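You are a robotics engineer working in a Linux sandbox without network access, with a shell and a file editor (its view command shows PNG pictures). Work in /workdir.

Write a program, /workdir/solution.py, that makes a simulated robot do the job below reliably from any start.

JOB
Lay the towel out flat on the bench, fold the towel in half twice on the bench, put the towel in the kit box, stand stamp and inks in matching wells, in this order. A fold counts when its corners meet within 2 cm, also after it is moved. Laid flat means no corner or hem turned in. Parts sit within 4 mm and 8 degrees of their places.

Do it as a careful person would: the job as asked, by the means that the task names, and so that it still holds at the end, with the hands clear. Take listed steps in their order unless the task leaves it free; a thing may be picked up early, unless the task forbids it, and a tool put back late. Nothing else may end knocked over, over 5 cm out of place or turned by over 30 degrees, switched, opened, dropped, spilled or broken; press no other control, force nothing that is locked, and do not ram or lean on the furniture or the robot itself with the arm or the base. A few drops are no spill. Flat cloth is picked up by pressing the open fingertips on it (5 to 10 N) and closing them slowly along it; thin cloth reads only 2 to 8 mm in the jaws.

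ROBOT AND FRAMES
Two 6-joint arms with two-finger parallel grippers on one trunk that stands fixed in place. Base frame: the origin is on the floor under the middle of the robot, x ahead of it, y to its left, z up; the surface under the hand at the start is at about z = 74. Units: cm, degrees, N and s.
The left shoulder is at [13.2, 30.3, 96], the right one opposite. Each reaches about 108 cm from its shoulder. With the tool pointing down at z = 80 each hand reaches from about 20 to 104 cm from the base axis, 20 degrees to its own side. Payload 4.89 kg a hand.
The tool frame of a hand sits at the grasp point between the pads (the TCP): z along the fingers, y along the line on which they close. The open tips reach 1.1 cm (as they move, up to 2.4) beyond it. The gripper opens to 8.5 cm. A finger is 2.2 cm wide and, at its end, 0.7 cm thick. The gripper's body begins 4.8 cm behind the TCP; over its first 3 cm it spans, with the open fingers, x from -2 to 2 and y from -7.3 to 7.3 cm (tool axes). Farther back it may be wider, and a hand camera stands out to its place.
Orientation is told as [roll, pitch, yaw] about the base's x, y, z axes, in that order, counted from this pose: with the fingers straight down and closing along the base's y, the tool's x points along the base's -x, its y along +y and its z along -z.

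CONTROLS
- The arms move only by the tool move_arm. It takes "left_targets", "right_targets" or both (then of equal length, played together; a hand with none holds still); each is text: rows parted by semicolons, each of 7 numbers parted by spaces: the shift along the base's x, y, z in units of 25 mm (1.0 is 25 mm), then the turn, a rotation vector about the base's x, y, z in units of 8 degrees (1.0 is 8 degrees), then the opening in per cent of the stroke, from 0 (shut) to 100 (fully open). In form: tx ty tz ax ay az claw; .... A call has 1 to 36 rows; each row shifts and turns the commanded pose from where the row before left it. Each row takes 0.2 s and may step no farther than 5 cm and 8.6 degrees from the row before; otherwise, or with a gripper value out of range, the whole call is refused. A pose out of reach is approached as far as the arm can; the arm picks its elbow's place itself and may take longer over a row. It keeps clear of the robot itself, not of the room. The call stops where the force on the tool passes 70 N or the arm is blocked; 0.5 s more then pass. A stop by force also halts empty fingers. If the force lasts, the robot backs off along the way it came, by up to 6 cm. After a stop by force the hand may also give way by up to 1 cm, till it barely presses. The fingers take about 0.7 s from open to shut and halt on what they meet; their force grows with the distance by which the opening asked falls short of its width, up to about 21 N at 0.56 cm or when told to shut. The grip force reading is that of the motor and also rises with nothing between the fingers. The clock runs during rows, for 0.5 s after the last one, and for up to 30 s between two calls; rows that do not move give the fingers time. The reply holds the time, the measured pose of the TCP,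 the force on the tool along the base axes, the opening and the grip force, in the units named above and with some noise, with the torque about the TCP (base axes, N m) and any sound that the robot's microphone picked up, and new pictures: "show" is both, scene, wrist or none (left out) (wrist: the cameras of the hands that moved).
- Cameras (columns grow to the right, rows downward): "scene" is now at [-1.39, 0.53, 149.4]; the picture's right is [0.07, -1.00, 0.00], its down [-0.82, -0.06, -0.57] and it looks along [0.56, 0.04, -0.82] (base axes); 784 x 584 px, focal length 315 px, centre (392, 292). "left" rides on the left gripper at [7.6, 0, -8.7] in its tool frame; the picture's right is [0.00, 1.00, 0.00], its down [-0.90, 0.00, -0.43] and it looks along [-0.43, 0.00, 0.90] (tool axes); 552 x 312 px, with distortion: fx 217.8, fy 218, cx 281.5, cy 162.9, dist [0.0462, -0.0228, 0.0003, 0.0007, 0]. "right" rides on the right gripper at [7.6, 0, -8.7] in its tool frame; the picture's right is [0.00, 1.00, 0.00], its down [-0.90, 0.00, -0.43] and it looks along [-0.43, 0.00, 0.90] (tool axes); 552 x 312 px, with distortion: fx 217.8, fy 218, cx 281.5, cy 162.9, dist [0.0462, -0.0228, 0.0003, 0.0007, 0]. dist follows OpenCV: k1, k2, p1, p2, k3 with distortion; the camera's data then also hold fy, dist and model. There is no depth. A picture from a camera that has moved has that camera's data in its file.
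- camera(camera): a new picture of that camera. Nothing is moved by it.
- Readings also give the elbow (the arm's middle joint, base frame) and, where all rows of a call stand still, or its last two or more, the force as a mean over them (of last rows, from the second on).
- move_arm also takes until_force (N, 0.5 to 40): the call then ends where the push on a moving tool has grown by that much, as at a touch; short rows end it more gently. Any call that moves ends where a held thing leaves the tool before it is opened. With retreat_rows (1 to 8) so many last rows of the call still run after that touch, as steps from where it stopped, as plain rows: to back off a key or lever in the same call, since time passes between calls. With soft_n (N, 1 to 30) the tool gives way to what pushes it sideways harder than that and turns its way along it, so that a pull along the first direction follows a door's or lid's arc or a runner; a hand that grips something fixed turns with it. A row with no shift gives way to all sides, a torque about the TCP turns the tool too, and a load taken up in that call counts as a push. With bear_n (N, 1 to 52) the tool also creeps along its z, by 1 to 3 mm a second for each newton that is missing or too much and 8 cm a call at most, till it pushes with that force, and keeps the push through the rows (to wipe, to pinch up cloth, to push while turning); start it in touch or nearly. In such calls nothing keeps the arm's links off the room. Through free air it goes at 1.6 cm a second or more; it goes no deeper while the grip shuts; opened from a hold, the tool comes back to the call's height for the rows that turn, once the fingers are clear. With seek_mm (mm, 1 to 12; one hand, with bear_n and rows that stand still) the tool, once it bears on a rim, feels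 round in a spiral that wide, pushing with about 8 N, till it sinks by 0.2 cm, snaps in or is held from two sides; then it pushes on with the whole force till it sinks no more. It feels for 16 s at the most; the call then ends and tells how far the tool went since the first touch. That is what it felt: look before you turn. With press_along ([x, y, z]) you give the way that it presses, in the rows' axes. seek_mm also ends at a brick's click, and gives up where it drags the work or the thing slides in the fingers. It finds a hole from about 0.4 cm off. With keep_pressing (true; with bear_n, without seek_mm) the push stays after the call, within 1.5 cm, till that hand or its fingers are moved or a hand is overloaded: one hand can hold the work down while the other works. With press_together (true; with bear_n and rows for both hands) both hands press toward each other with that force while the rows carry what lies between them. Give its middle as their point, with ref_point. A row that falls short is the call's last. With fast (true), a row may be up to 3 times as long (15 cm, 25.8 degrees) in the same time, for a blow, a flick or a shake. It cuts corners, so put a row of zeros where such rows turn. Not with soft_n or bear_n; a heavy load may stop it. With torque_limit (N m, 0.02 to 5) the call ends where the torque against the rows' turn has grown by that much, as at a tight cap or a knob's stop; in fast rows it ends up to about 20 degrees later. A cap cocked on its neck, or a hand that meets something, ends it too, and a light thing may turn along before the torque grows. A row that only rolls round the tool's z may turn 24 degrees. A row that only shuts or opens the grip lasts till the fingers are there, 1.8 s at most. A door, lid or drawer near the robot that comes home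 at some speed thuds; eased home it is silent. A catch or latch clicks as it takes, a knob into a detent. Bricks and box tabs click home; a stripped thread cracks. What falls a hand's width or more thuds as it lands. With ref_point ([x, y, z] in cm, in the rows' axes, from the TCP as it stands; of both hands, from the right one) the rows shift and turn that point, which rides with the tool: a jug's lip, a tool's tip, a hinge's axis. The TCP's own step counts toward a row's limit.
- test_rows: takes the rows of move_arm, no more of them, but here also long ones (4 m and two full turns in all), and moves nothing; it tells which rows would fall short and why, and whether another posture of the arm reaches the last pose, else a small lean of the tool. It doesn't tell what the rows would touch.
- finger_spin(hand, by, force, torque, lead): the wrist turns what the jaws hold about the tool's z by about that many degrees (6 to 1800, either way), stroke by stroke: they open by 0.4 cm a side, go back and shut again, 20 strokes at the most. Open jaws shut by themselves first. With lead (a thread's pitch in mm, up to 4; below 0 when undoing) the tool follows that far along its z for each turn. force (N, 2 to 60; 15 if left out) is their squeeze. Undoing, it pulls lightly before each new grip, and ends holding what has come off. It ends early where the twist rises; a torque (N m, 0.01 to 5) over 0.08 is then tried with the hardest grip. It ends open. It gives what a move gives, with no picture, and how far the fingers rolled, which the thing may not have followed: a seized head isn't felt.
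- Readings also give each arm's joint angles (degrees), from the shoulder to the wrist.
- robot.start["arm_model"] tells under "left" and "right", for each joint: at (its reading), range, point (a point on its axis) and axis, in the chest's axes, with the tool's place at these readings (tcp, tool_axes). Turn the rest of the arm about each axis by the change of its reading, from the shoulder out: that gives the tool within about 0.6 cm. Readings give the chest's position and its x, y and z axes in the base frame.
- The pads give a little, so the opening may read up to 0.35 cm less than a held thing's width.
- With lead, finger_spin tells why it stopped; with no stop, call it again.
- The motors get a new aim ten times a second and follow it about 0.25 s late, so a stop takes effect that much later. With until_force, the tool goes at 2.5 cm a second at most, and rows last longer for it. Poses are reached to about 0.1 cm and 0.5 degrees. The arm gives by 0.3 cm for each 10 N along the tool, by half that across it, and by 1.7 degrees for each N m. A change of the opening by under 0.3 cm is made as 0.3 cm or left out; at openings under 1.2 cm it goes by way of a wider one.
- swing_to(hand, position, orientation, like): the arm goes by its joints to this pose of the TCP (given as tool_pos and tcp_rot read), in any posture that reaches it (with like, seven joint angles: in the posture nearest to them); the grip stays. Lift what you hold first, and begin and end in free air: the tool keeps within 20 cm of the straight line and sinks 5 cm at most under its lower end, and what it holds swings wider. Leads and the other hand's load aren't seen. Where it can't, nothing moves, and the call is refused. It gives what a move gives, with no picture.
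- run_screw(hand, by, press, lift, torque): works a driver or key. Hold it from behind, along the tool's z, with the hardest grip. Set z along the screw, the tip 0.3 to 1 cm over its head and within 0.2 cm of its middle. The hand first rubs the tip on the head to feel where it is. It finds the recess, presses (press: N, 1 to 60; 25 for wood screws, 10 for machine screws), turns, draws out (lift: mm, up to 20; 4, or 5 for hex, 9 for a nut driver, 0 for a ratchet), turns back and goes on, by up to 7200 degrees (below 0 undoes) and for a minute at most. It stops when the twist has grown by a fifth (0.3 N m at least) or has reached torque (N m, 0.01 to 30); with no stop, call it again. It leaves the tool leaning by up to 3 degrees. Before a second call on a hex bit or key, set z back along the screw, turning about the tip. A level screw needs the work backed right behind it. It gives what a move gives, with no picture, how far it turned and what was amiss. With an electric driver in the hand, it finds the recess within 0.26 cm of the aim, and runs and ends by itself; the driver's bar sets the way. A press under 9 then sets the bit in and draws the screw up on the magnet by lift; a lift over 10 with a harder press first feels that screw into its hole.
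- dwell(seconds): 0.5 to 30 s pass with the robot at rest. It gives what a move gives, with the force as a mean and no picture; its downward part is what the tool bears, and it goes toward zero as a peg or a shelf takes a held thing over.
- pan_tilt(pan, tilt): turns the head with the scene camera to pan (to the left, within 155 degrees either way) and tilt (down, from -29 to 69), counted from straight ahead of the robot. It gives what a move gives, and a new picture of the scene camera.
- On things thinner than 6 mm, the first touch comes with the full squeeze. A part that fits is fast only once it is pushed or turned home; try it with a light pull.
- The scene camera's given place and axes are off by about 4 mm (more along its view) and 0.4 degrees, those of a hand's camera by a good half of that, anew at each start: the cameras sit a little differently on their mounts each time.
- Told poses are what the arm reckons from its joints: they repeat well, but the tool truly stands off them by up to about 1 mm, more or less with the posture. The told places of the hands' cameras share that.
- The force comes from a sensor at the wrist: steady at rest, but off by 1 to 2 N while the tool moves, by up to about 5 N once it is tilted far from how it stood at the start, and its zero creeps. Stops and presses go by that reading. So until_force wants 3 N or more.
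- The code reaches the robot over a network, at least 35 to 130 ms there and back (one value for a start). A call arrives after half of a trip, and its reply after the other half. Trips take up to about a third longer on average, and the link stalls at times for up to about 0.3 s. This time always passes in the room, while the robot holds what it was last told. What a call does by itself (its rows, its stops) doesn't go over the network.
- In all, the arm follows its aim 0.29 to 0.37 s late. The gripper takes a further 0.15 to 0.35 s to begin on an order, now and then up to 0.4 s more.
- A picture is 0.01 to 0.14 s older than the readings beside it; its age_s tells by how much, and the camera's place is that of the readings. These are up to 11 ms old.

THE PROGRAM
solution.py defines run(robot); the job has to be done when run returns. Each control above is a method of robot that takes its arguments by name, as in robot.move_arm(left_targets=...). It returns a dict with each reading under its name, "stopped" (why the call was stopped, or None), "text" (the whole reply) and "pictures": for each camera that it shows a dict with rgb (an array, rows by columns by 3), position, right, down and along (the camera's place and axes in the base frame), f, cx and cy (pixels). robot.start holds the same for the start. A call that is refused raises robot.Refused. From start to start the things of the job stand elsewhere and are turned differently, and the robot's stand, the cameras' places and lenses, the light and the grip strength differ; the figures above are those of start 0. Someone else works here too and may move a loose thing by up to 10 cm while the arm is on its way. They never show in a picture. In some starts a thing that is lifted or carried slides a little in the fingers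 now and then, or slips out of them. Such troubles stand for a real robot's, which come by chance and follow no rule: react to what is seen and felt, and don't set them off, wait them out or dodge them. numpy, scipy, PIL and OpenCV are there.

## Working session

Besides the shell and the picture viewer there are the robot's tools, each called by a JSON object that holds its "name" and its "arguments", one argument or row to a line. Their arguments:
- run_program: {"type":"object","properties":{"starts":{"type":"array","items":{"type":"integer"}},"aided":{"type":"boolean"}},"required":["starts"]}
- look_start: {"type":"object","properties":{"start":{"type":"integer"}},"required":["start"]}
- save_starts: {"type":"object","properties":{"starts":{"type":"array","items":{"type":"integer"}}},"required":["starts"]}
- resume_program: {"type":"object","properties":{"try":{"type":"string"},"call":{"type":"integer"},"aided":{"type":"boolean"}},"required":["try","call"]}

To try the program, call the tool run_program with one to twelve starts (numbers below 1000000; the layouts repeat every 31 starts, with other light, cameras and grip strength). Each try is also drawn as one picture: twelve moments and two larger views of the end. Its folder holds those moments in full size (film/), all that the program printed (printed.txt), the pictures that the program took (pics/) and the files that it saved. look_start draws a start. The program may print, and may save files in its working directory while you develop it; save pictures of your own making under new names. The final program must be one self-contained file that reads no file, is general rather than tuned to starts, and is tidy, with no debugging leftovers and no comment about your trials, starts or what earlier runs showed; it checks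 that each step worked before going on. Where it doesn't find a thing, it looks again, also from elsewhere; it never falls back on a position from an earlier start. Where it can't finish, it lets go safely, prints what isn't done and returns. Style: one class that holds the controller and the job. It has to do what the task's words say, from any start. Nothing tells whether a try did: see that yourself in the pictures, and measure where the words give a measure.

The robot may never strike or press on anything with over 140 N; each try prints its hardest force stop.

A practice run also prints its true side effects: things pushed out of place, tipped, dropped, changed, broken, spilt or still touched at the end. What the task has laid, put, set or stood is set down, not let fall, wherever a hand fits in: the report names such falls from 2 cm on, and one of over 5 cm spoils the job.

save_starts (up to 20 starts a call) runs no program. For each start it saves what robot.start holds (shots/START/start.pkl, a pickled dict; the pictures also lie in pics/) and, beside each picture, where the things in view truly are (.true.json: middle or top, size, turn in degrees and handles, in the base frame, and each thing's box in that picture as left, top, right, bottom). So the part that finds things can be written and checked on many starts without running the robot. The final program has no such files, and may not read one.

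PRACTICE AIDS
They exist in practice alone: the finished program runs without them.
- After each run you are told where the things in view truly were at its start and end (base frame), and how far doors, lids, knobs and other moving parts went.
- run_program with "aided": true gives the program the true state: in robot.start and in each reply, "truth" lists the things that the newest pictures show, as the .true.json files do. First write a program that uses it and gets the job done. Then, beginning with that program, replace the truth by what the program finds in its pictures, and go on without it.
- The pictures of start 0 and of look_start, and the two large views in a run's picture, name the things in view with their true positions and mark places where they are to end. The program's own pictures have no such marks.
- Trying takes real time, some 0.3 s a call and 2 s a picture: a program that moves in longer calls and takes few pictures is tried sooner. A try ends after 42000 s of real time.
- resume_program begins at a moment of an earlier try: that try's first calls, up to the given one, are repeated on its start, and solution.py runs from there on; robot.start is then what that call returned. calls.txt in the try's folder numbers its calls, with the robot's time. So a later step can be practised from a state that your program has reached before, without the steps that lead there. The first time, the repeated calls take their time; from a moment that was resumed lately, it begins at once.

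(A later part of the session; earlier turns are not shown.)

```bash
cd /workdir && grep -E "^>> (VAR|PLAN|K |V |LIFTED|ERR|FLAT)" runs/140_start*/log.txt | cut -c1-220 | sed 's/runs\/140_start//; s/\/log.txt//'
```

```text
200:>> VAR 0
200:>> ERR late
201:>> VAR 0
201:>> FLAT 144 289
201:>> PLAN brink [80.2, 26.0, -1.2]>[73,23,0] c4.5 sense 1/0 span 43.4 drop 14.8 [-90,0,0,30] [-90,0,0,20]
201:>> K f1.see 161 [[0.3,-0.1,0.4],[0.1,-0.2,0.2]] | 0.3/0.5 | top 0.8 w 8.52 1.76
201:>> V f1 161 sides 17.3 48.3 17.5 48.8 miss  0.2  0.6  0.5  0.5 stray 0.4 area 851 cut 0
201:>> K f1.see 173 [[0.3,-0.1,0.4],[0.1,-0.2,0.2]] | 0.3/0.5 | top 0.8 w 8.52 8.52
201:>> V f1 173 sides 17.5 48.0 17.3 48.0 miss  0.1  0.5  0.3  0.0 stray 0.3 area 841 cut 0
201:>> PLAN brink [65.4, 23.0, 90.4]>[80,9,0] c2.8 sense -1/-1 span 14.2 drop 21.8 [-90,14,14,-30] [-90,-7,-7,-10]
201:>> K f2.start 174 len  0.2  0.1 -0.1 -0.3 out -0.0  0.3 -0.3 -0.4 at 23.6 16.1 z  0.4  0.0  0.0  0.2 | 47.3/47.3 | top 0.8 w 8.52 8.52
201:>> LIFTED 187 right 0.23 0.36
201:>> K f2.pin 187 len -0.3  0.3 -0.3 -1.1 out -0.5 -0.8  0.8  1.4 at 21.8 14.3 z  0.4  0.0  0.0  0.0 | 43.5/43.5 | top 6.3 w 0.36 0.23
201:>> K f2.hang 189 len -2.6 -1.1  1.1 -3.0 out  1.9 -0.2  0.2  3.7 at 24.8 11.0 | 10.8/11.0 | top 25.1 w 0.36 0.23
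201:>> K f2.see 196 len -3.2 -0.1  0.1 -4.0 out  6.1 -0.2  0.2  7.5 at 25.6  9.1 z  0.0  0.0  0.0  0.0 | 9.7/9.7 | top 3.0 w 8.52 5.04
201:>> V f2 196 sides 27.7 22.1 23.8 17.3 miss  0.2  4.0  0.3  0.4 stray 2.5 area 495 cut 0
201:>> ERR 196 truly bad
202:>> VAR 1
202:>> ERR late
204:>> VAR 0
204:>> FLAT 157 313
204:>> PLAN swing [88.3, 3.6, 0.8]>[74,9,166] c24.6 sense -1/0 span 42.8 drop 14.9 [-90,0,0,-30] [-90,0,0,-20]
204:>> K f1.see 178 [[-0.3,0.7,0.0],[0.1,0.1,0.1]] | 0.7/0.7 | top 0.9 w 8.47 1.85
204:>> V f1 178 sides 17.2 47.8 17.6 48.3 miss  0.7  0.0  0.3  0.7 stray 0.5 area 843 cut 0
204:>> K f1.see 187 [[-0.2,0.6,0.0],[0.1,0.1,0.1]] | 0.6/0.6 | top 0.9 w 8.47 8.5
204:>> V f1 187 sides 17.2 47.4 17.3 47.7 miss  0.7  0.1  0.1  0.4 stray 0.5 area 827 cut 0
204:>> PLAN swing [81.0, 7.2, 255.7]>[50,-24,196] c14.7 sense -1/-1 span 14.4 drop 21.6 [90,0,0,-30] [90,28,28,-30]
204:>> K f2.start 188 len -0.4  0.1 -0.1 -0.0 out  0.1 -0.1  0.1  0.0 at 23.6 16.2 z  0.0  0.0  0.0  0.1 | 47.3/47.3 | top 0.9 w 8.47 8.5
204:>> LIFTED 201 left 0.56 0.45
204:>> K f2.pin 201 len -0.4  0.2 -0.2 -0.3 out  0.3  0.0 -0.0 -0.1 at 20.4 15.8 z  0.0  0.0  0.0  0.2 | 40.9/40.9 | top 6.6 w 0.56 0.45
204:>> K f2.hang 203 len -1.8  0.0  0.0 -0.6 out  1.1 -0.1  0.1  0.8 at 22.4 15.2 | 2.3/2.7 | top 25.7 w 0.35 0.38
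204:>> K f2.see 210 len -2.9 -0.2  0.2 -0.4 out  1.3 -0.2  0.2  0.4 at 22.3 16.0 z  0.7  0.3  0.5  0.6 | 3.3/3.3 | top 2.4 w 8.5 5.0
204:>> V f2 210 sides 24.6 16.6 24.4 19.1 miss  1.2  0.1  0.3  0.3 stray 0.9 area 442 cut 0
204:>> ERR 210 truly bad
208:>> VAR 0
208:>> FLAT 135 276
208:>> PLAN swing [88.5, -5.0, -0.6]>[74,3,-181] c26.2 sense -1/0 span 43.4 drop 14.9 [-90,0,0,-10] [-90,0,0,-30]
208:>> K f1.see 154 [[-0.1,0.3,0.6],[-0.6,0.6,0.2]] | 0.8/0.9 | top 1.3 w 8.52 1.84
208:>> V f1 154 sides 17.6 48.3 17.3 48.0 miss  0.7  0.2  0.2  0.0 stray 0.5 area 851 cut 0
208:>> K f1.see 166 [[-0.1,0.3,0.6],[-0.5,0.6,0.2]] | 0.8/0.8 | top 1.3 w 8.52 8.52
208:>> V f1 166 sides 17.8 47.7 17.1 47.9 miss  0.6  0.1  0.1  0.1 stray 0.4 area 840 cut 0
208:>> PLAN brink [81.1, 2.9, -90.4]>[60,-24,-1] c20.2 sense 1/1 span 14.6 drop 21.7 [-90,0,9,20] [90,21,21,10]
208:>> K f2.start 167 len  0.5 -0.1  0.1 -0.2 out  0.3 -0.2  0.2  0.3 at 23.4 16.0 z  1.0  0.8  0.0  0.6 | 47.4/47.4 | top 1.3 w 8.52 8.52
208:>> LIFTED 180 left 0.24 0.36
208:>> K f2.pin 180 len  0.2 -0.1  0.1 -0.2 out -0.4 -0.8  0.8  0.9 at 20.8 15.5 z  1.1  0.8  0.0  0.6 | 41.8/41.8 | top 6.4 w 0.24 0.36
208:>> K f2.hang 183 len -4.2 -0.2  0.2 -3.9 out  0.7  1.8 -1.8  3.5 at 25.9 12.2 | 12.9/13.4 | top 32.1 w 0.24 0.32
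208:>> K f2.see 191 len -4.0 -0.5  0.5 -3.3 out  2.2  2.8 -2.8  3.5 at 25.5 12.8 z  0.0  0.0  0.0  0.6 | 15.0/15.0 | top 2.9 w 8.52 5.04
208:>> V f2 191 sides 28.5 24.0 20.2 20.6 miss  4.4  0.5  2.4  0.1 stray 3.7 area 494 cut 0
208:>> ERR 191 truly bad
215:>> VAR 1
215:>> FLAT 108 215
215:>> PLAN brink [71.2, -4.0, 1.6]>[63,-3,0] c2.5 sense 1/0 span 43.0 drop 15.0 [-90,0,0,30] [-90,0,0,30]
215:>> K f1.see 125 [[0.1,0.3,0.2],[-0.3,0.3,0.1]] | 0.4/0.4 | top 0.7 w 8.49 1.84
215:>> V f1 125 sides 15.7 47.9 16.2 47.8 miss  0.1  0.2  0.2  0.2 stray 0.4 area 774 cut 0
215:>> K f1.see 137 [[0.1,0.3,0.2],[-0.2,0.3,0.1]] | 0.4/0.4 | top 0.7 w 8.49 8.28
215:>> V f1 137 sides 16.5 47.7 17.2 47.7 miss  0.1  0.1  0.3  0.0 stray 0.9 area 808 cut 0
215:>> PLAN brink [56.2, -3.0, 89.5]>[70,-2,0] c6.6 sense 1/1 span 13.1 drop 21.7 [-90,-14,-14,30] [90,7,7,30]
215:>> K f2.start 138 len  0.0 -0.3  0.3 -0.0 out  0.3  0.1 -0.1 -0.2 at 23.6 16.7 z  0.1  0.0  0.0  0.2 | 47.6/47.6 | top 0.7 w 8.49 8.28
215:>> LIFTED 149 left 0.39 0.39
215:>> K f2.pin 149 len -0.7 -0.7  0.7 -0.2 out  1.5  1.0 -1.0 -0.6 at 20.8 17.0 z  0.1  0.0  0.0  0.2 | 41.8/41.8 | top 6.3 w 0.39 0.39
215:>> K f2.hang 151 len -1.7 -1.4  1.4 -1.1 out  2.7  2.1 -2.1  1.5 at 22.8 15.5 | 4.7/5.7 | top 25.4 w 0.39 0.37
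215:>> K f2.see 156 len -1.7 -1.7  1.7 -0.6 out  2.5  1.9 -1.9  0.7 at 22.1 16.6 z  0.2  0.4  0.0  0.2 | 5.6/5.6 | top 2.1 w 8.51 4.97
215:>> V f2 156 sides 24.1 19.9 23.7 17.3 miss  0.2  1.5  0.1  0.5 stray 1.2 area 447 cut 0
215:>> ERR 156 truly bad
217:>> VAR 0
217:>> FLAT 76 159
217:>> PLAN swing [84.3, 2.0, -2.1]>[70,2,-182] c13.7 sense -1/0 span 42.9 drop 14.8 [-90,0,0,-30] [-90,0,0,-30]
217:>> ERR 85 stopped in row 4 (right hand): the held thing left the tool; the commanded pose is now the measured 
220:>> VAR 1
220:>> FLAT 98 203
220:>> PLAN brink [66.6, 28.7, -1.3]>[58,29,0] c3.2 sense 1/0 span 43.1 drop 14.9 [-90,0,0,30] [-90,0,0,30]
220:>> K f1.see 115 [[0.0,-0.2,1.1],[0.2,0.1,0.1]] | 0.2/1.1 | top 1.2 w 8.52 1.84
220:>> V f1 115 sides 17.1 47.7 17.1 47.7 miss  0.0  0.6  0.5  0.2 stray 0.4 area 828 cut 0
220:>> K f1.see 127 [[0.0,-0.2,1.1],[0.2,0.1,0.1]] | 0.2/1.1 | top 1.2 w 8.52 8.52
220:>> V f1 127 sides 17.2 47.4 17.2 47.9 miss  0.1  0.4  0.3  0.1 stray 0.4 area 826 cut 0
220:>> PLAN brink [50.5, 28.8, 90.5]>[65,14,0] c1.6 sense 1/1 span 14.3 drop 21.6 [-90,0,0,30] [90,7,7,30]
220:>> K f2.start 128 len  0.4  0.3 -0.3 -0.1 out -0.4 -0.2  0.2  0.2 at 23.4 15.9 z  0.2  0.1  0.0  1.1 | 47.1/47.1 | top 1.2 w 8.52 8.52
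220:>> LIFTED 139 left 0.44 0.4
220:>> K f2.pin 139 len  0.6  0.4 -0.4 -0.3 out -0.7 -0.5  0.5  0.6 at 20.8 15.1 z  0.2  0.1  0.0  1.2 | 41.9/41.9 | top 6.0 w 0.44 0.4
220:>> K f2.hang 141 len -0.1  0.1 -0.1 -0.6 out -0.2 -0.1  0.1  0.9 at 22.5 15.2 | 2.7/2.7 | top 25.0 w 0.4 0.4
220:>> K f2.see 146 len -0.4  0.0 -0.0  0.0 out  0.1 -0.0  0.1  0.4 at 21.9 16.5 z  0.0  0.1  0.2  1.4 | 0.5/1.5 | top 1.5 w 8.52 5.0
220:>> V f2 146 sides 24.1 17.6 24.3 17.2 miss  0.2  0.3  0.3  0.1 stray 0.5 area 429 cut 0
220:>> PLAN wall [60.3, 14.0, 0.8]>[66,-11,0] c0.4 sense 1/1 span 13.0 drop 17.9 [-90,-7,-7,30] [90,0,0,20]
220:>> K bx.pin 155 len -0.3  0.0 -0.0 -0.0 out  0.1 -0.0  0.0  0.4 at 17.3 16.1 z  0.0  0.1  0.2  1.4 | 0.5/1.5 | top 3.1 w 1.12 0.84
220:>> K bx.hang 157 len  0.4  0.4 -0.4 -0.6 out -0.4 -0.2  0.2  0.6 at 18.4 15.6 | 2.5/2.7 | top 26.4 w 1.08 0.72
220:>> K bx.see 165 len  0.1  0.1 -0.1 -0.2 out -0.3 -0.2  0.2  0.3 at 17.4 15.1 z  0.5  0.6  0.7  2.0 | 0.7/1.7 | top 2.4 w 8.48 5.0
220:>> V bx 165 sides 23.5 18.6 24.2 17.5 miss  0.5  0.6  0.2  0.4 stray 0.6 area 435 cut 0 depth -0.7
222:>> VAR 0
222:>> ERR late
223:>> VAR 0
223:>> FLAT 140 310
223:>> PLAN brink [71.2, 24.1, 1.2]>[64,24,0] c2.1 sense 1/0 span 42.6 drop 14.8 [-90,0,0,30] [-90,0,0,30]
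223:>> K f1.see 157 [[0.1,0.5,0.9],[-0.0,0.4,0.3]] | 0.5/1.0 | top 1.1 w 8.52 1.84
223:>> V f1 157 sides 17.1 48.0 17.2 47.4 miss  0.2  0.1  0.6  0.1 stray 0.4 area 827 cut 0
223:>> K f1.see 169 [[0.1,0.5,0.9],[-0.0,0.4,0.3]] | 0.5/1.0 | top 1.1 w 8.52 8.52
223:>> V f1 169 sides 17.2 47.6 17.2 47.5 miss  0.1  0.2  0.5  0.1 stray 0.4 area 825 cut 0
223:>> PLAN brink [55.5, 24.0, 89.7]>[70,9,0] c1.7 sense 1/1 span 14.4 drop 21.6 [-90,-7,-7,30] [90,7,7,30]
223:>> K f2.start 170 len  0.3 -0.1  0.1 -0.4 out  0.2  0.2 -0.2 -0.3 at 23.6 16.1 z  0.8  0.5  0.1  1.0 | 47.7/47.7 | top 1.1 w 8.52 8.52
223:>> LIFTED 183 left 0.24 0.36
223:>> K f2.pin 183 len  0.2 -0.1  0.1 -0.5 out -0.2 -0.2  0.2  0.2 at 21.3 15.1 z  0.8  0.5  0.1  1.0 | 42.8/42.8 | top 6.3 w 0.24 0.36
223:>> K f2.hang 185 len -2.1 -1.4  1.4 -2.4 out  5.1  0.9 -0.9  6.2 at 24.3  9.5 | 10.9/10.9 | top 25.2 w 0.2 0.36
223:>> K f2.see 190 len -3.4  0.4 -0.4 -3.7 out  4.6  0.4 -0.4  5.6 at 25.8 10.8 z  0.0 -0.4  0.0  0.8 | 11.1/11.2 | top 2.7 w 8.52 5.04
223:>> V f2 190 sides 29.1 22.6 23.5 18.0 miss  2.1  3.5  2.1  0.3 stray 2.9 area 506 cut 0
223:>> ERR 190 truly bad
224:>> VAR 0
224:>> FLAT 160 348
224:>> PLAN swing [69.3, 22.3, 0.2]>[48,24,-180] c5.0 sense -1/0 span 43.2 drop 14.8 [-90,0,0,-10] [-90,0,0,-30]
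224:>> K f1.see 179 [[-0.3,0.1,0.3],[-0.2,0.0,0.3]] | 0.3/0.4 | top 1.3 w 8.52 1.84
224:>> V f1 179 sides 17.6 48.1 17.3 48.3 miss  0.8  0.1  0.1  0.3 stray 0.6 area 849 cut 0
224:>> K f1.see 191 [[-0.3,0.1,0.3],[-0.2,0.0,0.3]] | 0.3/0.4 | top 1.3 w 8.52 8.48
224:>> V f1 191 sides 17.7 48.2 17.2 48.0 miss  0.5  0.1  0.2  0.4 stray 0.6 area 846 cut 0
224:>> PLAN brink [55.9, 24.1, -89.0]>[60,9,1] c2.7 sense 1/1 span 14.7 drop 21.9 [90,-14,-14,30] [90,7,7,30]
224:>> K f2.start 192 len  0.2  0.0 -0.0 -0.1 out -0.1 -0.4  0.4  0.6 at 23.5 15.8 z  1.2  0.9  0.0  0.3 | 47.1/47.1 | top 1.3 w 8.52 8.48
224:>> LIFTED 205 left 0.2 0.36
224:>> K f2.pin 205 len -1.0 -0.2  0.2 -1.0 out  0.3 -1.1  1.1  2.1 at 21.2 15.5 z  0.4  1.0  0.0  0.4 | 42.4/42.4 | top 6.2 w 0.2 0.36
224:>> K f2.hang 207 len -4.8 -1.9  1.9 -3.1 out  4.0 -1.5  1.5  5.4 at 25.4 11.1 | 12.0/12.9 | top 25.5 w 0.2 0.36
224:>> K f2.see 212 len -4.6 -1.5  1.5 -3.2 out  5.0 -1.0  1.0  6.1 at 25.2 11.6 z  0.0  0.0 -1.0  0.0 | 13.9/14.0 | top 3.1 w 8.48 5.03
224:>> V f2 212 sides 27.5 25.1 25.2 19.8 miss  4.3  0.1  4.7  0.2 stray 4.1 area 521 cut 0
224:>> ERR 212 truly bad
226:>> VAR 0
226:>> ERR late
```

```bash
cd /workdir && cat src/60_fold.py
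```

```text
    # ------------------------------------------------------------------ folding and boxing
    # Both hands pinch up the ends of a crease and lift it, so that the two halves hang side by
    # side.  Drawn along as they come down, the hems trail out evenly and lie on each other.

    def checked(self, shape, long, tolerance):
        """The outline of the folded towel, which has to be a clean rectangle of this length."""
        if min(max(self.misfit(shape, *size)) for size in permutations((long, PAD_SHORT))) > tolerance:
            raise RuntimeError("the towel's corners don't meet")
        return shape

    def crease_of(self, shape, heading, layers):
        """The line to lift an outline by, across the side that runs most nearly along a heading."""
        corners = self.box_round(shape).corners
        sides = np.roll(corners, -1, axis=0) - corners
        sides = (sides - np.roll(sides, 2, axis=0)) / 2
        heading += self.wrap(self.heading(max(sides, key=np.linalg.norm)) - heading, 90)
        length, width = ((sides @ self.toward(heading + turn)).max() for turn in (0, 90))
        return self.crease_at(corners.mean(axis=0), heading, length, width, layers)

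    def crease_at(self, centre, heading, length, width, layers):
        """The line to lift a towel by: its middle line, or its last crease once it has four layers.

        Of the depth that the towel will have behind that line, a drop hangs from the fingertips.
        """
        ahead, depth = (length / 2 - CREASE_BITES[4], length) if layers == 4 else (0.0, length / 2)
        return SimpleNamespace(middle=centre + ahead * self.toward(heading), heading=heading,
                               layers=layers, sense=int(layers == 4), width=width, depth=depth, sidestep=0.0,
                               span=width - 2 * GRIP_INSET, drop=depth - CREASE_BITES[layers])

    def crease_after(self, plan):
        """The next line to lift the towel by, once it is halved as planned."""
        crease, turn = plan.crease, 90 * (plan.crease.layers == 1)
        return self.crease_at(self.middle_on(crease, plan.berth), plan.berth.heading + turn,
                              crease.width, crease.depth, 2 * crease.layers)

    def middle_on(self, crease, berth):
        return berth.end + (crease.depth / 2 - crease.drop) * self.toward(berth.heading)

    def fold_lengthwise(self, shape):
        """Fold the flat towel into a long strip.  Gives the crease for the second fold."""
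        missing = self.box_round(shape).missing
        plan = self.lift_and_lay(self.crease_of(shape, self.site.angle, 1), self.pinch_ridge)
        self.find_box()
        self.mark_obstacles()
        shape = self.checked(self.find_towel(), TOWEL_LONG, ROUGH_TOLERANCE)
        crease = self.crease_of(shape, self.crease_after(plan).heading, 2)
        self.press_strip(crease)
        shape = self.checked(self.scan_strip(shape, crease), TOWEL_LONG, STRIP_TOLERANCE)
        # The fuller of the two upper corners is the one to go underneath: it is less apt to turn in.
        return self.changed(self.second_crease(shape, crease.heading), sense=np.sign(missing @ [1, -1, 1, -1]))

    def second_crease(self, shape, heading):
        """The strip's middle line, out to the very hems: only there do fingertips reach the lower layer."""
        crease = self.crease_of(shape, heading, 2)
        way, out = self.toward(crease.heading), self.toward(crease.heading + 90)
        along, across = ((shape.outline - crease.middle) @ np.column_stack([way, out])).T
        more = np.median(across[(abs(along) < 3) & (across > 0)]) - HEM_INSET - crease.span / 2
        return self.changed(crease, middle=crease.middle + more / 2 * out, span=crease.span + more,
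                            sidestep=more / 2)

    def scan_strip(self, shape, crease):
        """The strip's outline, seen anew from straight above both of its ends."""
        way = self.toward(crease.heading % 180)
        self.travel({hand: self.overhead(hand, crease.middle + SIDE[hand] * PAD_LONG * way,
                                         self.heading(-SIDE[hand] * way)) for hand in HANDS}, opening=STROKE)
        return self.silhouette([*map(self.picture, HANDS), *shape.pictures], shape.centre, 35, 0.1) or shape

    def press_strip(self, crease):
        """Dab along the strip's folded side, so that it stays sharp."""
        way = self.toward(crease.heading % 180)
        middle = crease.middle + (crease.width / 2 - DAB_INSET) * self.toward(crease.heading - 90)
        for along in DABS:
            self.dab({hand: middle + (along + SIDE[hand] * 11.6) * way for hand in HANDS}, way, 0.08)
        self.lift(HANDS, 5)

    def dab(self, spots, way, height):
        """Press the cloth down to a height with the open fingertips, round a spot for each hand."""
        stands = self.cheapest({hand: list(self.dabbing_stands(hand, spot, way, height))
                                for hand, spot in spots.items()}, WIDE_OPENING)
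        if stands is None:
            return
        if any(abs(stand.pose - self.pose(hand)).max() > 7.5 for hand, stand in stands.items()):
            self.travel({hand: self.raised(stand.pose, 2.6) for hand, stand in stands.items()}, opening=WIDE_OPENING)
        self.play({hand: [self.shifted(self.pose(hand), z=stand.pose[2] + 2.6),
                          *(self.raised(stand.pose, by) for by in (2.6, 0.6, 0, 0))]
                   for hand, stand in stands.items()}, [1, 2, 1, 1, 2])

    def dabbing_stands(self, hand, point, way, height):
        """The poses in which both open fingertips bear on the cloth round a point."""
        for pose in self.stances(hand, point, way, 0.0, WIDE_OPENING):
            sloping, _, upright = abs(self.turn_of(pose).as_matrix()[2])
            pose[2] += FINGERTIP_HALVES[0] * sloping - self.shortening(WIDE_OPENING) * upright + height
            yield SimpleNamespace(pose=pose, cost=np.hypot(*pose[4:6]) + abs(pose - self.pose(hand))[3:].sum() / 2)

    def fold_across(self, crease):
        """Fold the strip in half.  Gives the crease to carry it by."""
        plan = self.lift_and_lay(crease, self.pinch_layers)
        shape = self.checked(self.find_towel(36), PAD_LONG, PAD_TOLERANCE)
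        # The loose corners splay out as they hang, so their side gets more room in the box.
        return self.changed(self.crease_of(shape, plan.berth.heading, 4), sidestep=-1.2 * plan.sense)

    def box_towel(self, crease):
        """Lift the folded towel by its last crease into the bay, and see that it lies inside."""
        self.find_box()
        self.lift_and_lay(crease, self.pinch_crease)
        self.find_box()
        shape = self.checked(self.find_towel(36), PAD_LONG, PAD_TOLERANCE)
        if self.depth_in_bay(shape.outline).min() < -1.0:
            raise RuntimeError("the towel hangs over the wall of the box")

    def lift_and_lay(self, crease, grasp):
        """Take the towel by a crease and lay it on the handiest berth.  Gives the plan followed."""
        plan = self.plan_lift(crease)
        self.pick_up(plan, grasp)
        self.fly(plan)
        self.release_ridge(1.8 if crease.layers == 1 else 5.0)
        return plan

    def berths_for(self, crease):
        """Places to lay a crease, the handiest first."""
        if crease.layers == 4:
            return self.berths_in_bay()
        berths = [*self.berths_at_brink(crease), *self.berths_by_box(crease), *self.berths_on_bench(crease)]
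        return sorted(berths, key=lambda berth: berth.trouble)[:15]

    def berths_in_bay(self):
        """The ways into the bay: over a wall, or else straight down."""
        return [SimpleNamespace(end=self.box.bay + BAY_REACH * way, heading=self.heading(way),
                                floor=TRAY_Z, profile=OVER_WALL[skip:], trouble=6.0 * skip + self.drift(way))
                for skip in (0, 1) for way in (-self.box.along, self.box.along)]

    def drift(self, way):
        """What speaks against drawing cloth over the box's wall this way: the box follows a little."""
        return max((self.box.centre - self.box_home) @ way, 0) ** 2

    def berths_at_brink(self, crease):
        """Berths onto which the towel is drawn over the near edge of the bench."""
        out, brink = self.bench.edges[2]
        if -brink < BRINK_ROOM:
            return []
        ends = (brink - crease.drop - 3.0) * out + np.outer(np.arange(-60, 60), self.leftward(out))
        return self.rated(crease, ends, self.heading(-out), OVER_BRINK, crease.drop - 1)

    def berths_by_box(self, crease):
        """Berths onto which the strip is drawn out of the bay, over a wall."""
        for way, half in zip((self.box.along, self.box.across), BAY_HALVES * (crease.layers == 2)):
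            if half:
                ends = self.box.bay + np.outer([half + crease.drop + 4.0], way)
                yield from self.rated(crease, ends, self.heading(way), OVER_WALL, crease.drop - 2, 1 + self.drift(way))

    def berths_on_bench(self, crease):
        """Berths with no edge before them, where the lowest layer is apt to end a little short."""
        ends = self.bench.grid.points[::3, ::3, :2].reshape(-1, 2)
        ends = ends[(np.linalg.norm(ends - crease.middle, axis=1) < 45) & (self.elbow_room(ends) > 0)]
        for turn in range(-180, 180, 15):
            trouble = 3.0 * crease.layers + (self.wrap(turn, 180) / (90 * crease.layers)) ** 2
            yield from self.rated(crease, ends, crease.heading + turn, WITH_SWING, crease.drop + 12, trouble)

    def rated(self, crease, ends, heading, profile, run, trouble=0.0):
        """The berths at the best of these ends, by their room over a run and their reach."""
        way, along = self.toward(heading), self.toward(heading + 90)
        bite, (right, side_wall) = crease.depth - crease.drop, self.bench.edges[3]
        patch = (PATCH * [run + bite, crease.width] + [(bite - run) / 2, 0]) @ [way, along]
        again = self.middle_on(crease, SimpleNamespace(end=ends, heading=heading))
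        margins = [self.elbow_room(ends[:, None] + patch).min(axis=1) - 2.5]
        for hand, arm in self.arms.items():
            own = ends + SIDE[hand] * along[1] * crease.span / 2 * along - arm.base[:2]
            spans = np.linalg.norm([own, own - (crease.drop + profile[0][1]) * way], axis=2)
            margins += [*0.6 * (100 - spans), *0.6 * (spans - NEAREST_HOLD),
                        0.5 * (92 - np.linalg.norm(again - arm.base[:2], axis=1)),
                        side_wall - (own + arm.base[:2]) @ right - 20]
        trouble += (np.exp(-0.6 * np.array(margins)).sum(axis=0)
                    + np.linalg.norm(ends - run * way - crease.middle, axis=1) / 300)
        for _ in range(3 if crease.layers == 1 else 1):
            best = trouble.argmin()
            if margins[0][best] > -2:
                yield SimpleNamespace(end=ends[best], heading=heading, floor=BENCH_Z, profile=profile,
                                      trouble=trouble[best])
            trouble[np.linalg.norm(ends - ends[best], axis=1) < 4] = np.inf

    @staticmethod
    def strain(hold):
        return sum(grip.cost for grip in hold.values())

    def holds_on(self, crease):
        """The ways for both hands to stand on the ends of a crease, the most upright first."""
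        line, holds = np.array([*crease.middle, BENCH_Z + 1.0, crease.heading, 0.0]), []
        for side in (1, -1):
            ways = [[list(self.leanings(hand, SimpleNamespace(offset=side * SIDE[hand] * crease.span / 2,
                                                              turn=turn, pose=None), line))
                     for turn in (-90, 90)] for hand in HANDS]
            holds += [self.cheapest(dict(zip(HANDS, options)), RIDGE_OPENING) for options in product(*ways)]
        return sorted(filter(None, holds), key=self.strain)

    def leanings(self, hand, grip, line):
        """The ways to hold one end of a line (x, y, z, heading, wished tilt) after the grip's last pose.

        The fingers lean along the line, nearly as they pinched it, and tilt round it.
        """
        way = self.toward(line[3])
        along = self.leftward(way)
        if grip.pose is None:
            before = []
            options = [dict(lean=lean, pinched=lean, tilt=0, cost=(lean / 20) ** 2) for lean in range(-35, 36, 7)]
        else:
            before = [grip.pose]
            options = [dict(lean=grip.pinched + bend, tilt=tilt,
                            cost=(bend / 12) ** 2 + ((tilt - line[4]) / (45 - abs(line[4]) / 2)) ** 2 + ((tilt - grip.tilt) / 70) ** 2)
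                       for bend, tilt in product((0, -9, 9, -18, 18), grip.tilt + np.arange(-30, 31, 10))]
        for option in options:
            upright = self.at(line[:2] + grip.offset * along, line[2], line[3] + grip.turn, option["lean"] * along)
            tilting = self.turn_of(self.at(line, 0.0, 0.0, -option["tilt"] * way))
            pose = self.unwound(hand, self.pose_of(upright[:3], tilting * self.turn_of(upright)))
            if self.manageable(hand, pose, *before):
                yield self.changed(grip, pose=pose, **option)

    def flight(self, crease, berth, turn):
        """The lines by which a crease rises, turns by this much on its way, and lands on a berth."""
        way, heading = self.toward(berth.heading), crease.heading + turn
        sense = np.sign(way @ self.toward(heading))
        end = berth.end + crease.sidestep * self.toward(heading + 90)
        landing = [[*end - (back * crease.drop + more_back) * way,
                    berth.floor + up * crease.drop + more_up, heading, sense * tilt]
                   for back, more_back, up, more_up, tilt in berth.profile]
        count = int(max(abs(turn) / 22, self.gap(crease.middle, landing[0]) / 14)) + 1
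        lines = np.linspace([*crease.middle, 0.0, crease.heading, 0.0], landing[0], 4 * count + 1)
        under = lines[:, :2] + np.multiply.outer(np.linspace(-0.5, 0.5, 7) * crease.span, self.toward(lines[:, 3] + 90).T)
        lines[:, 2] = ndimage.maximum_filter1d(self.ground(under, 3.5).max(axis=0), 7) + crease.drop + 2
        return np.vstack([lines[::4], landing])

    def plan_lift(self, crease):
        plan = self.easiest_lift(crease, 60.0, crease.layers < 4)
        if plan is None:
            raise RuntimeError("the two hands can't carry the towel from where it lies")
        return plan

    def easiest_lift(self, crease, budget, look_ahead):
        """The way to lift and lay a crease that is easiest, counting the lift to follow; or None."""
        best, firsts = None, self.holds_on(crease)
        for berth in self.berths_for(crease):
            for plan in self.flights(crease, berth, firsts, budget):
                if look_ahead and plan.cost < budget:
                    sequel = self.easiest_lift(self.crease_after(plan), min(budget - plan.cost, 25.0), False)
                    plan.cost += sequel.cost + self.narrowness(sequel.crease) if sequel else 25.0
                if plan.cost < budget:
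                    best, budget = plan, 0.9 * plan.cost - 0.3
        return best

    def narrowness(self, crease):
        """What speaks against a crease's place: a little off it, the hands might find no hold."""
        return sum(3.0 for way in self.toward(np.arange(0, 360, 90)).T
                   if not self.holds_on(self.changed(crease, middle=crease.middle + 2.5 * way)))

    def flights(self, crease, berth, firsts, budget):
        """The series of holds that take a crease to a berth.

        Their sense is 1 if the half that lies ahead of the crease comes to lie underneath, else -1.
        """
        turns = {sense: self.wrap(berth.heading - crease.heading + 90 * (1 - sense)) for sense in (1, -1)}
        for (sense, turn), first in product(turns.items(), firsts):
            holds, lines = [first], self.flight(crease, berth, turn)
            cost = berth.trouble + 2 * self.strain(first) + (turn / 120) ** 2 + 4.0 * (sense == -crease.sense)
            cost += 2.0 * (lines[:, 2].max() > TRAY_Z + STAMP_HEIGHT + crease.drop)
            while cost < budget and len(holds) <= len(lines) and abs(turn) < 150:
                holds.append(self.cheapest({hand: list(self.leanings(hand, grip, lines[len(holds) - 1]))
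                                            for hand, grip in holds[-1].items()}, 1.0))
                cost += self.strain(holds[-1]) / 3 if holds[-1] else np.inf
            if cost < budget and len(holds) > len(lines):
                yield SimpleNamespace(cost=cost, holds=holds, crease=crease, berth=berth, sense=sense)

    def pick_up(self, plan, grasp):
        way = self.toward(plan.crease.heading)
        for grip in plan.holds[0].values():
            grip.pose = self.shifted(grip.pose, -plan.sense * UNDERLAP[plan.crease.layers] / 2 * way)
        stands = {hand: grip.pose for hand, grip in plan.holds[0].items()}
        self.travel({hand: self.aside(hand, stand) for hand, stand in stands.items()}, opening=RIDGE_OPENING)
        self.go({hand: [self.shifted(stand, z=BENCH_Z + 7)] for hand, stand in stands.items()})
        grasp(stands, way)

    def fly(self, plan):
        """Lift the crease that the hands have pinched, and lay it on its berth."""
        height = max(BENCH_Z + 6, *(self.pose(hand)[2] + 1 for hand in HANDS))
        self.go({hand: [self.shifted(grip.pose, z=height)] for hand, grip in plan.holds[0].items()}, step=1.0)
        if min(map(self.width, HANDS)) < FIRM:
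            raise RuntimeError("a hand has not got hold of the towel")
        paths = {hand: np.array([hold[hand].pose for hold in plan.holds]) for hand in HANDS}
        stretch = TAUTNESS / 2 * (paths["left"] - paths["right"]) * [1, 1, 0, 0, 0, 0]
        paths = {hand: path + SIDE[hand] * stretch for hand, path in paths.items()}
        count = len(plan.berth.profile)
        self.carry({hand: path[1:-count] for hand, path in paths.items()}, step=2.0, ease=6)
        self.towel_near = self.middle_on(plan.crease, plan.berth)
        land = self.swing_down if plan.berth.profile is WITH_SWING else self.draw_down
        land({hand: path[-count:] for hand, path in paths.items()})

    def swing_down(self, paths):
        """Swing the hems back as they come down: landing upright, the lowest would turn under."""
        swings = {hand: [high + (low - high) * [ahead, ahead, down, ahead, ahead, ahead] for ahead, down in SWING]
                  for hand, (high, low, *_) in paths.items()}
        self.carry({hand: [paths[hand][0], swing[0]] for hand, swing in swings.items()}, step=1.6, ease=5)
        self.play({hand: self.pose(hand) + swing[1:] - swing[0] for hand, swing in swings.items()},
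                  [1] * (len(SWING) - 1), fast=True)
        self.draw_down({hand: path[2:] for hand, path in paths.items()})

    def draw_down(self, paths):
        self.carry(paths, step=1.6, ease=3)

    def aside(self, hand, pose):
        """A pose above this one, and well away from the other hand."""
        return self.at(pose[:2] + 12 * self.unit(self.parked(hand)[:2] - self.parked(OTHER[hand])[:2]),
                       BENCH_Z + 13, pose[3], pose[4:6] / 2)

    def pinch_ridge(self, poses, _):
        """Press the open fingertips on the cloth and push it up between them."""
        self.go({hand: [self.shifted(pose, z=BENCH_Z + 2.5)] for hand, pose in poses.items()})
        self.settle(poses)
        self.stroke(dict.fromkeys(poses, np.zeros(2)), 0.0, RIDGE_FORCE, (4, 9, 3))

    def pinch_crease(self, poses, way):
        """Pin all four layers down with one finger, and sweep the crease up to it with the other."""
        opening = CREASE_BITES[4] + 1.0
        roll = self.roll_over(PAD_THICKNESS, opening)
        poses = {hand: pose + [*opening / 2 * way, 0, 0, *-roll * way] for hand, pose in poses.items()}
        self.go({hand: [self.shifted(pose, z=BENCH_Z + 3)] for hand, pose in poses.items()}, opening=opening)
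        self.settle(poses)
        self.stroke(dict.fromkeys(poses, way), 0.0, RIDGE_FORCE, (4, 9, 3), PAD_THICKNESS)

    def pinch_layers(self, poses, way):
        """Pinch up both layers of the strip, at the hems first."""
        for hand in sorted(HANDS, key=lambda hand: -poses[hand][:2] @ self.leftward(way)):
            self.pinch_ridge({hand: poses[hand]}, way)

    def release_ridge(self, opening):
        """Open both hands, draw them back along the fingers, and part them."""
        self.set_jaws(HANDS, 1.8)
        poses = {hand: self.pose(hand) for hand in HANDS}
        self.move({hand: [pose - [*7.0 * self.fingers_of(pose), 0, 0, 0], self.aside(hand, pose)]
                   for hand, pose in poses.items()}, step=2.0, opening=opening)
```

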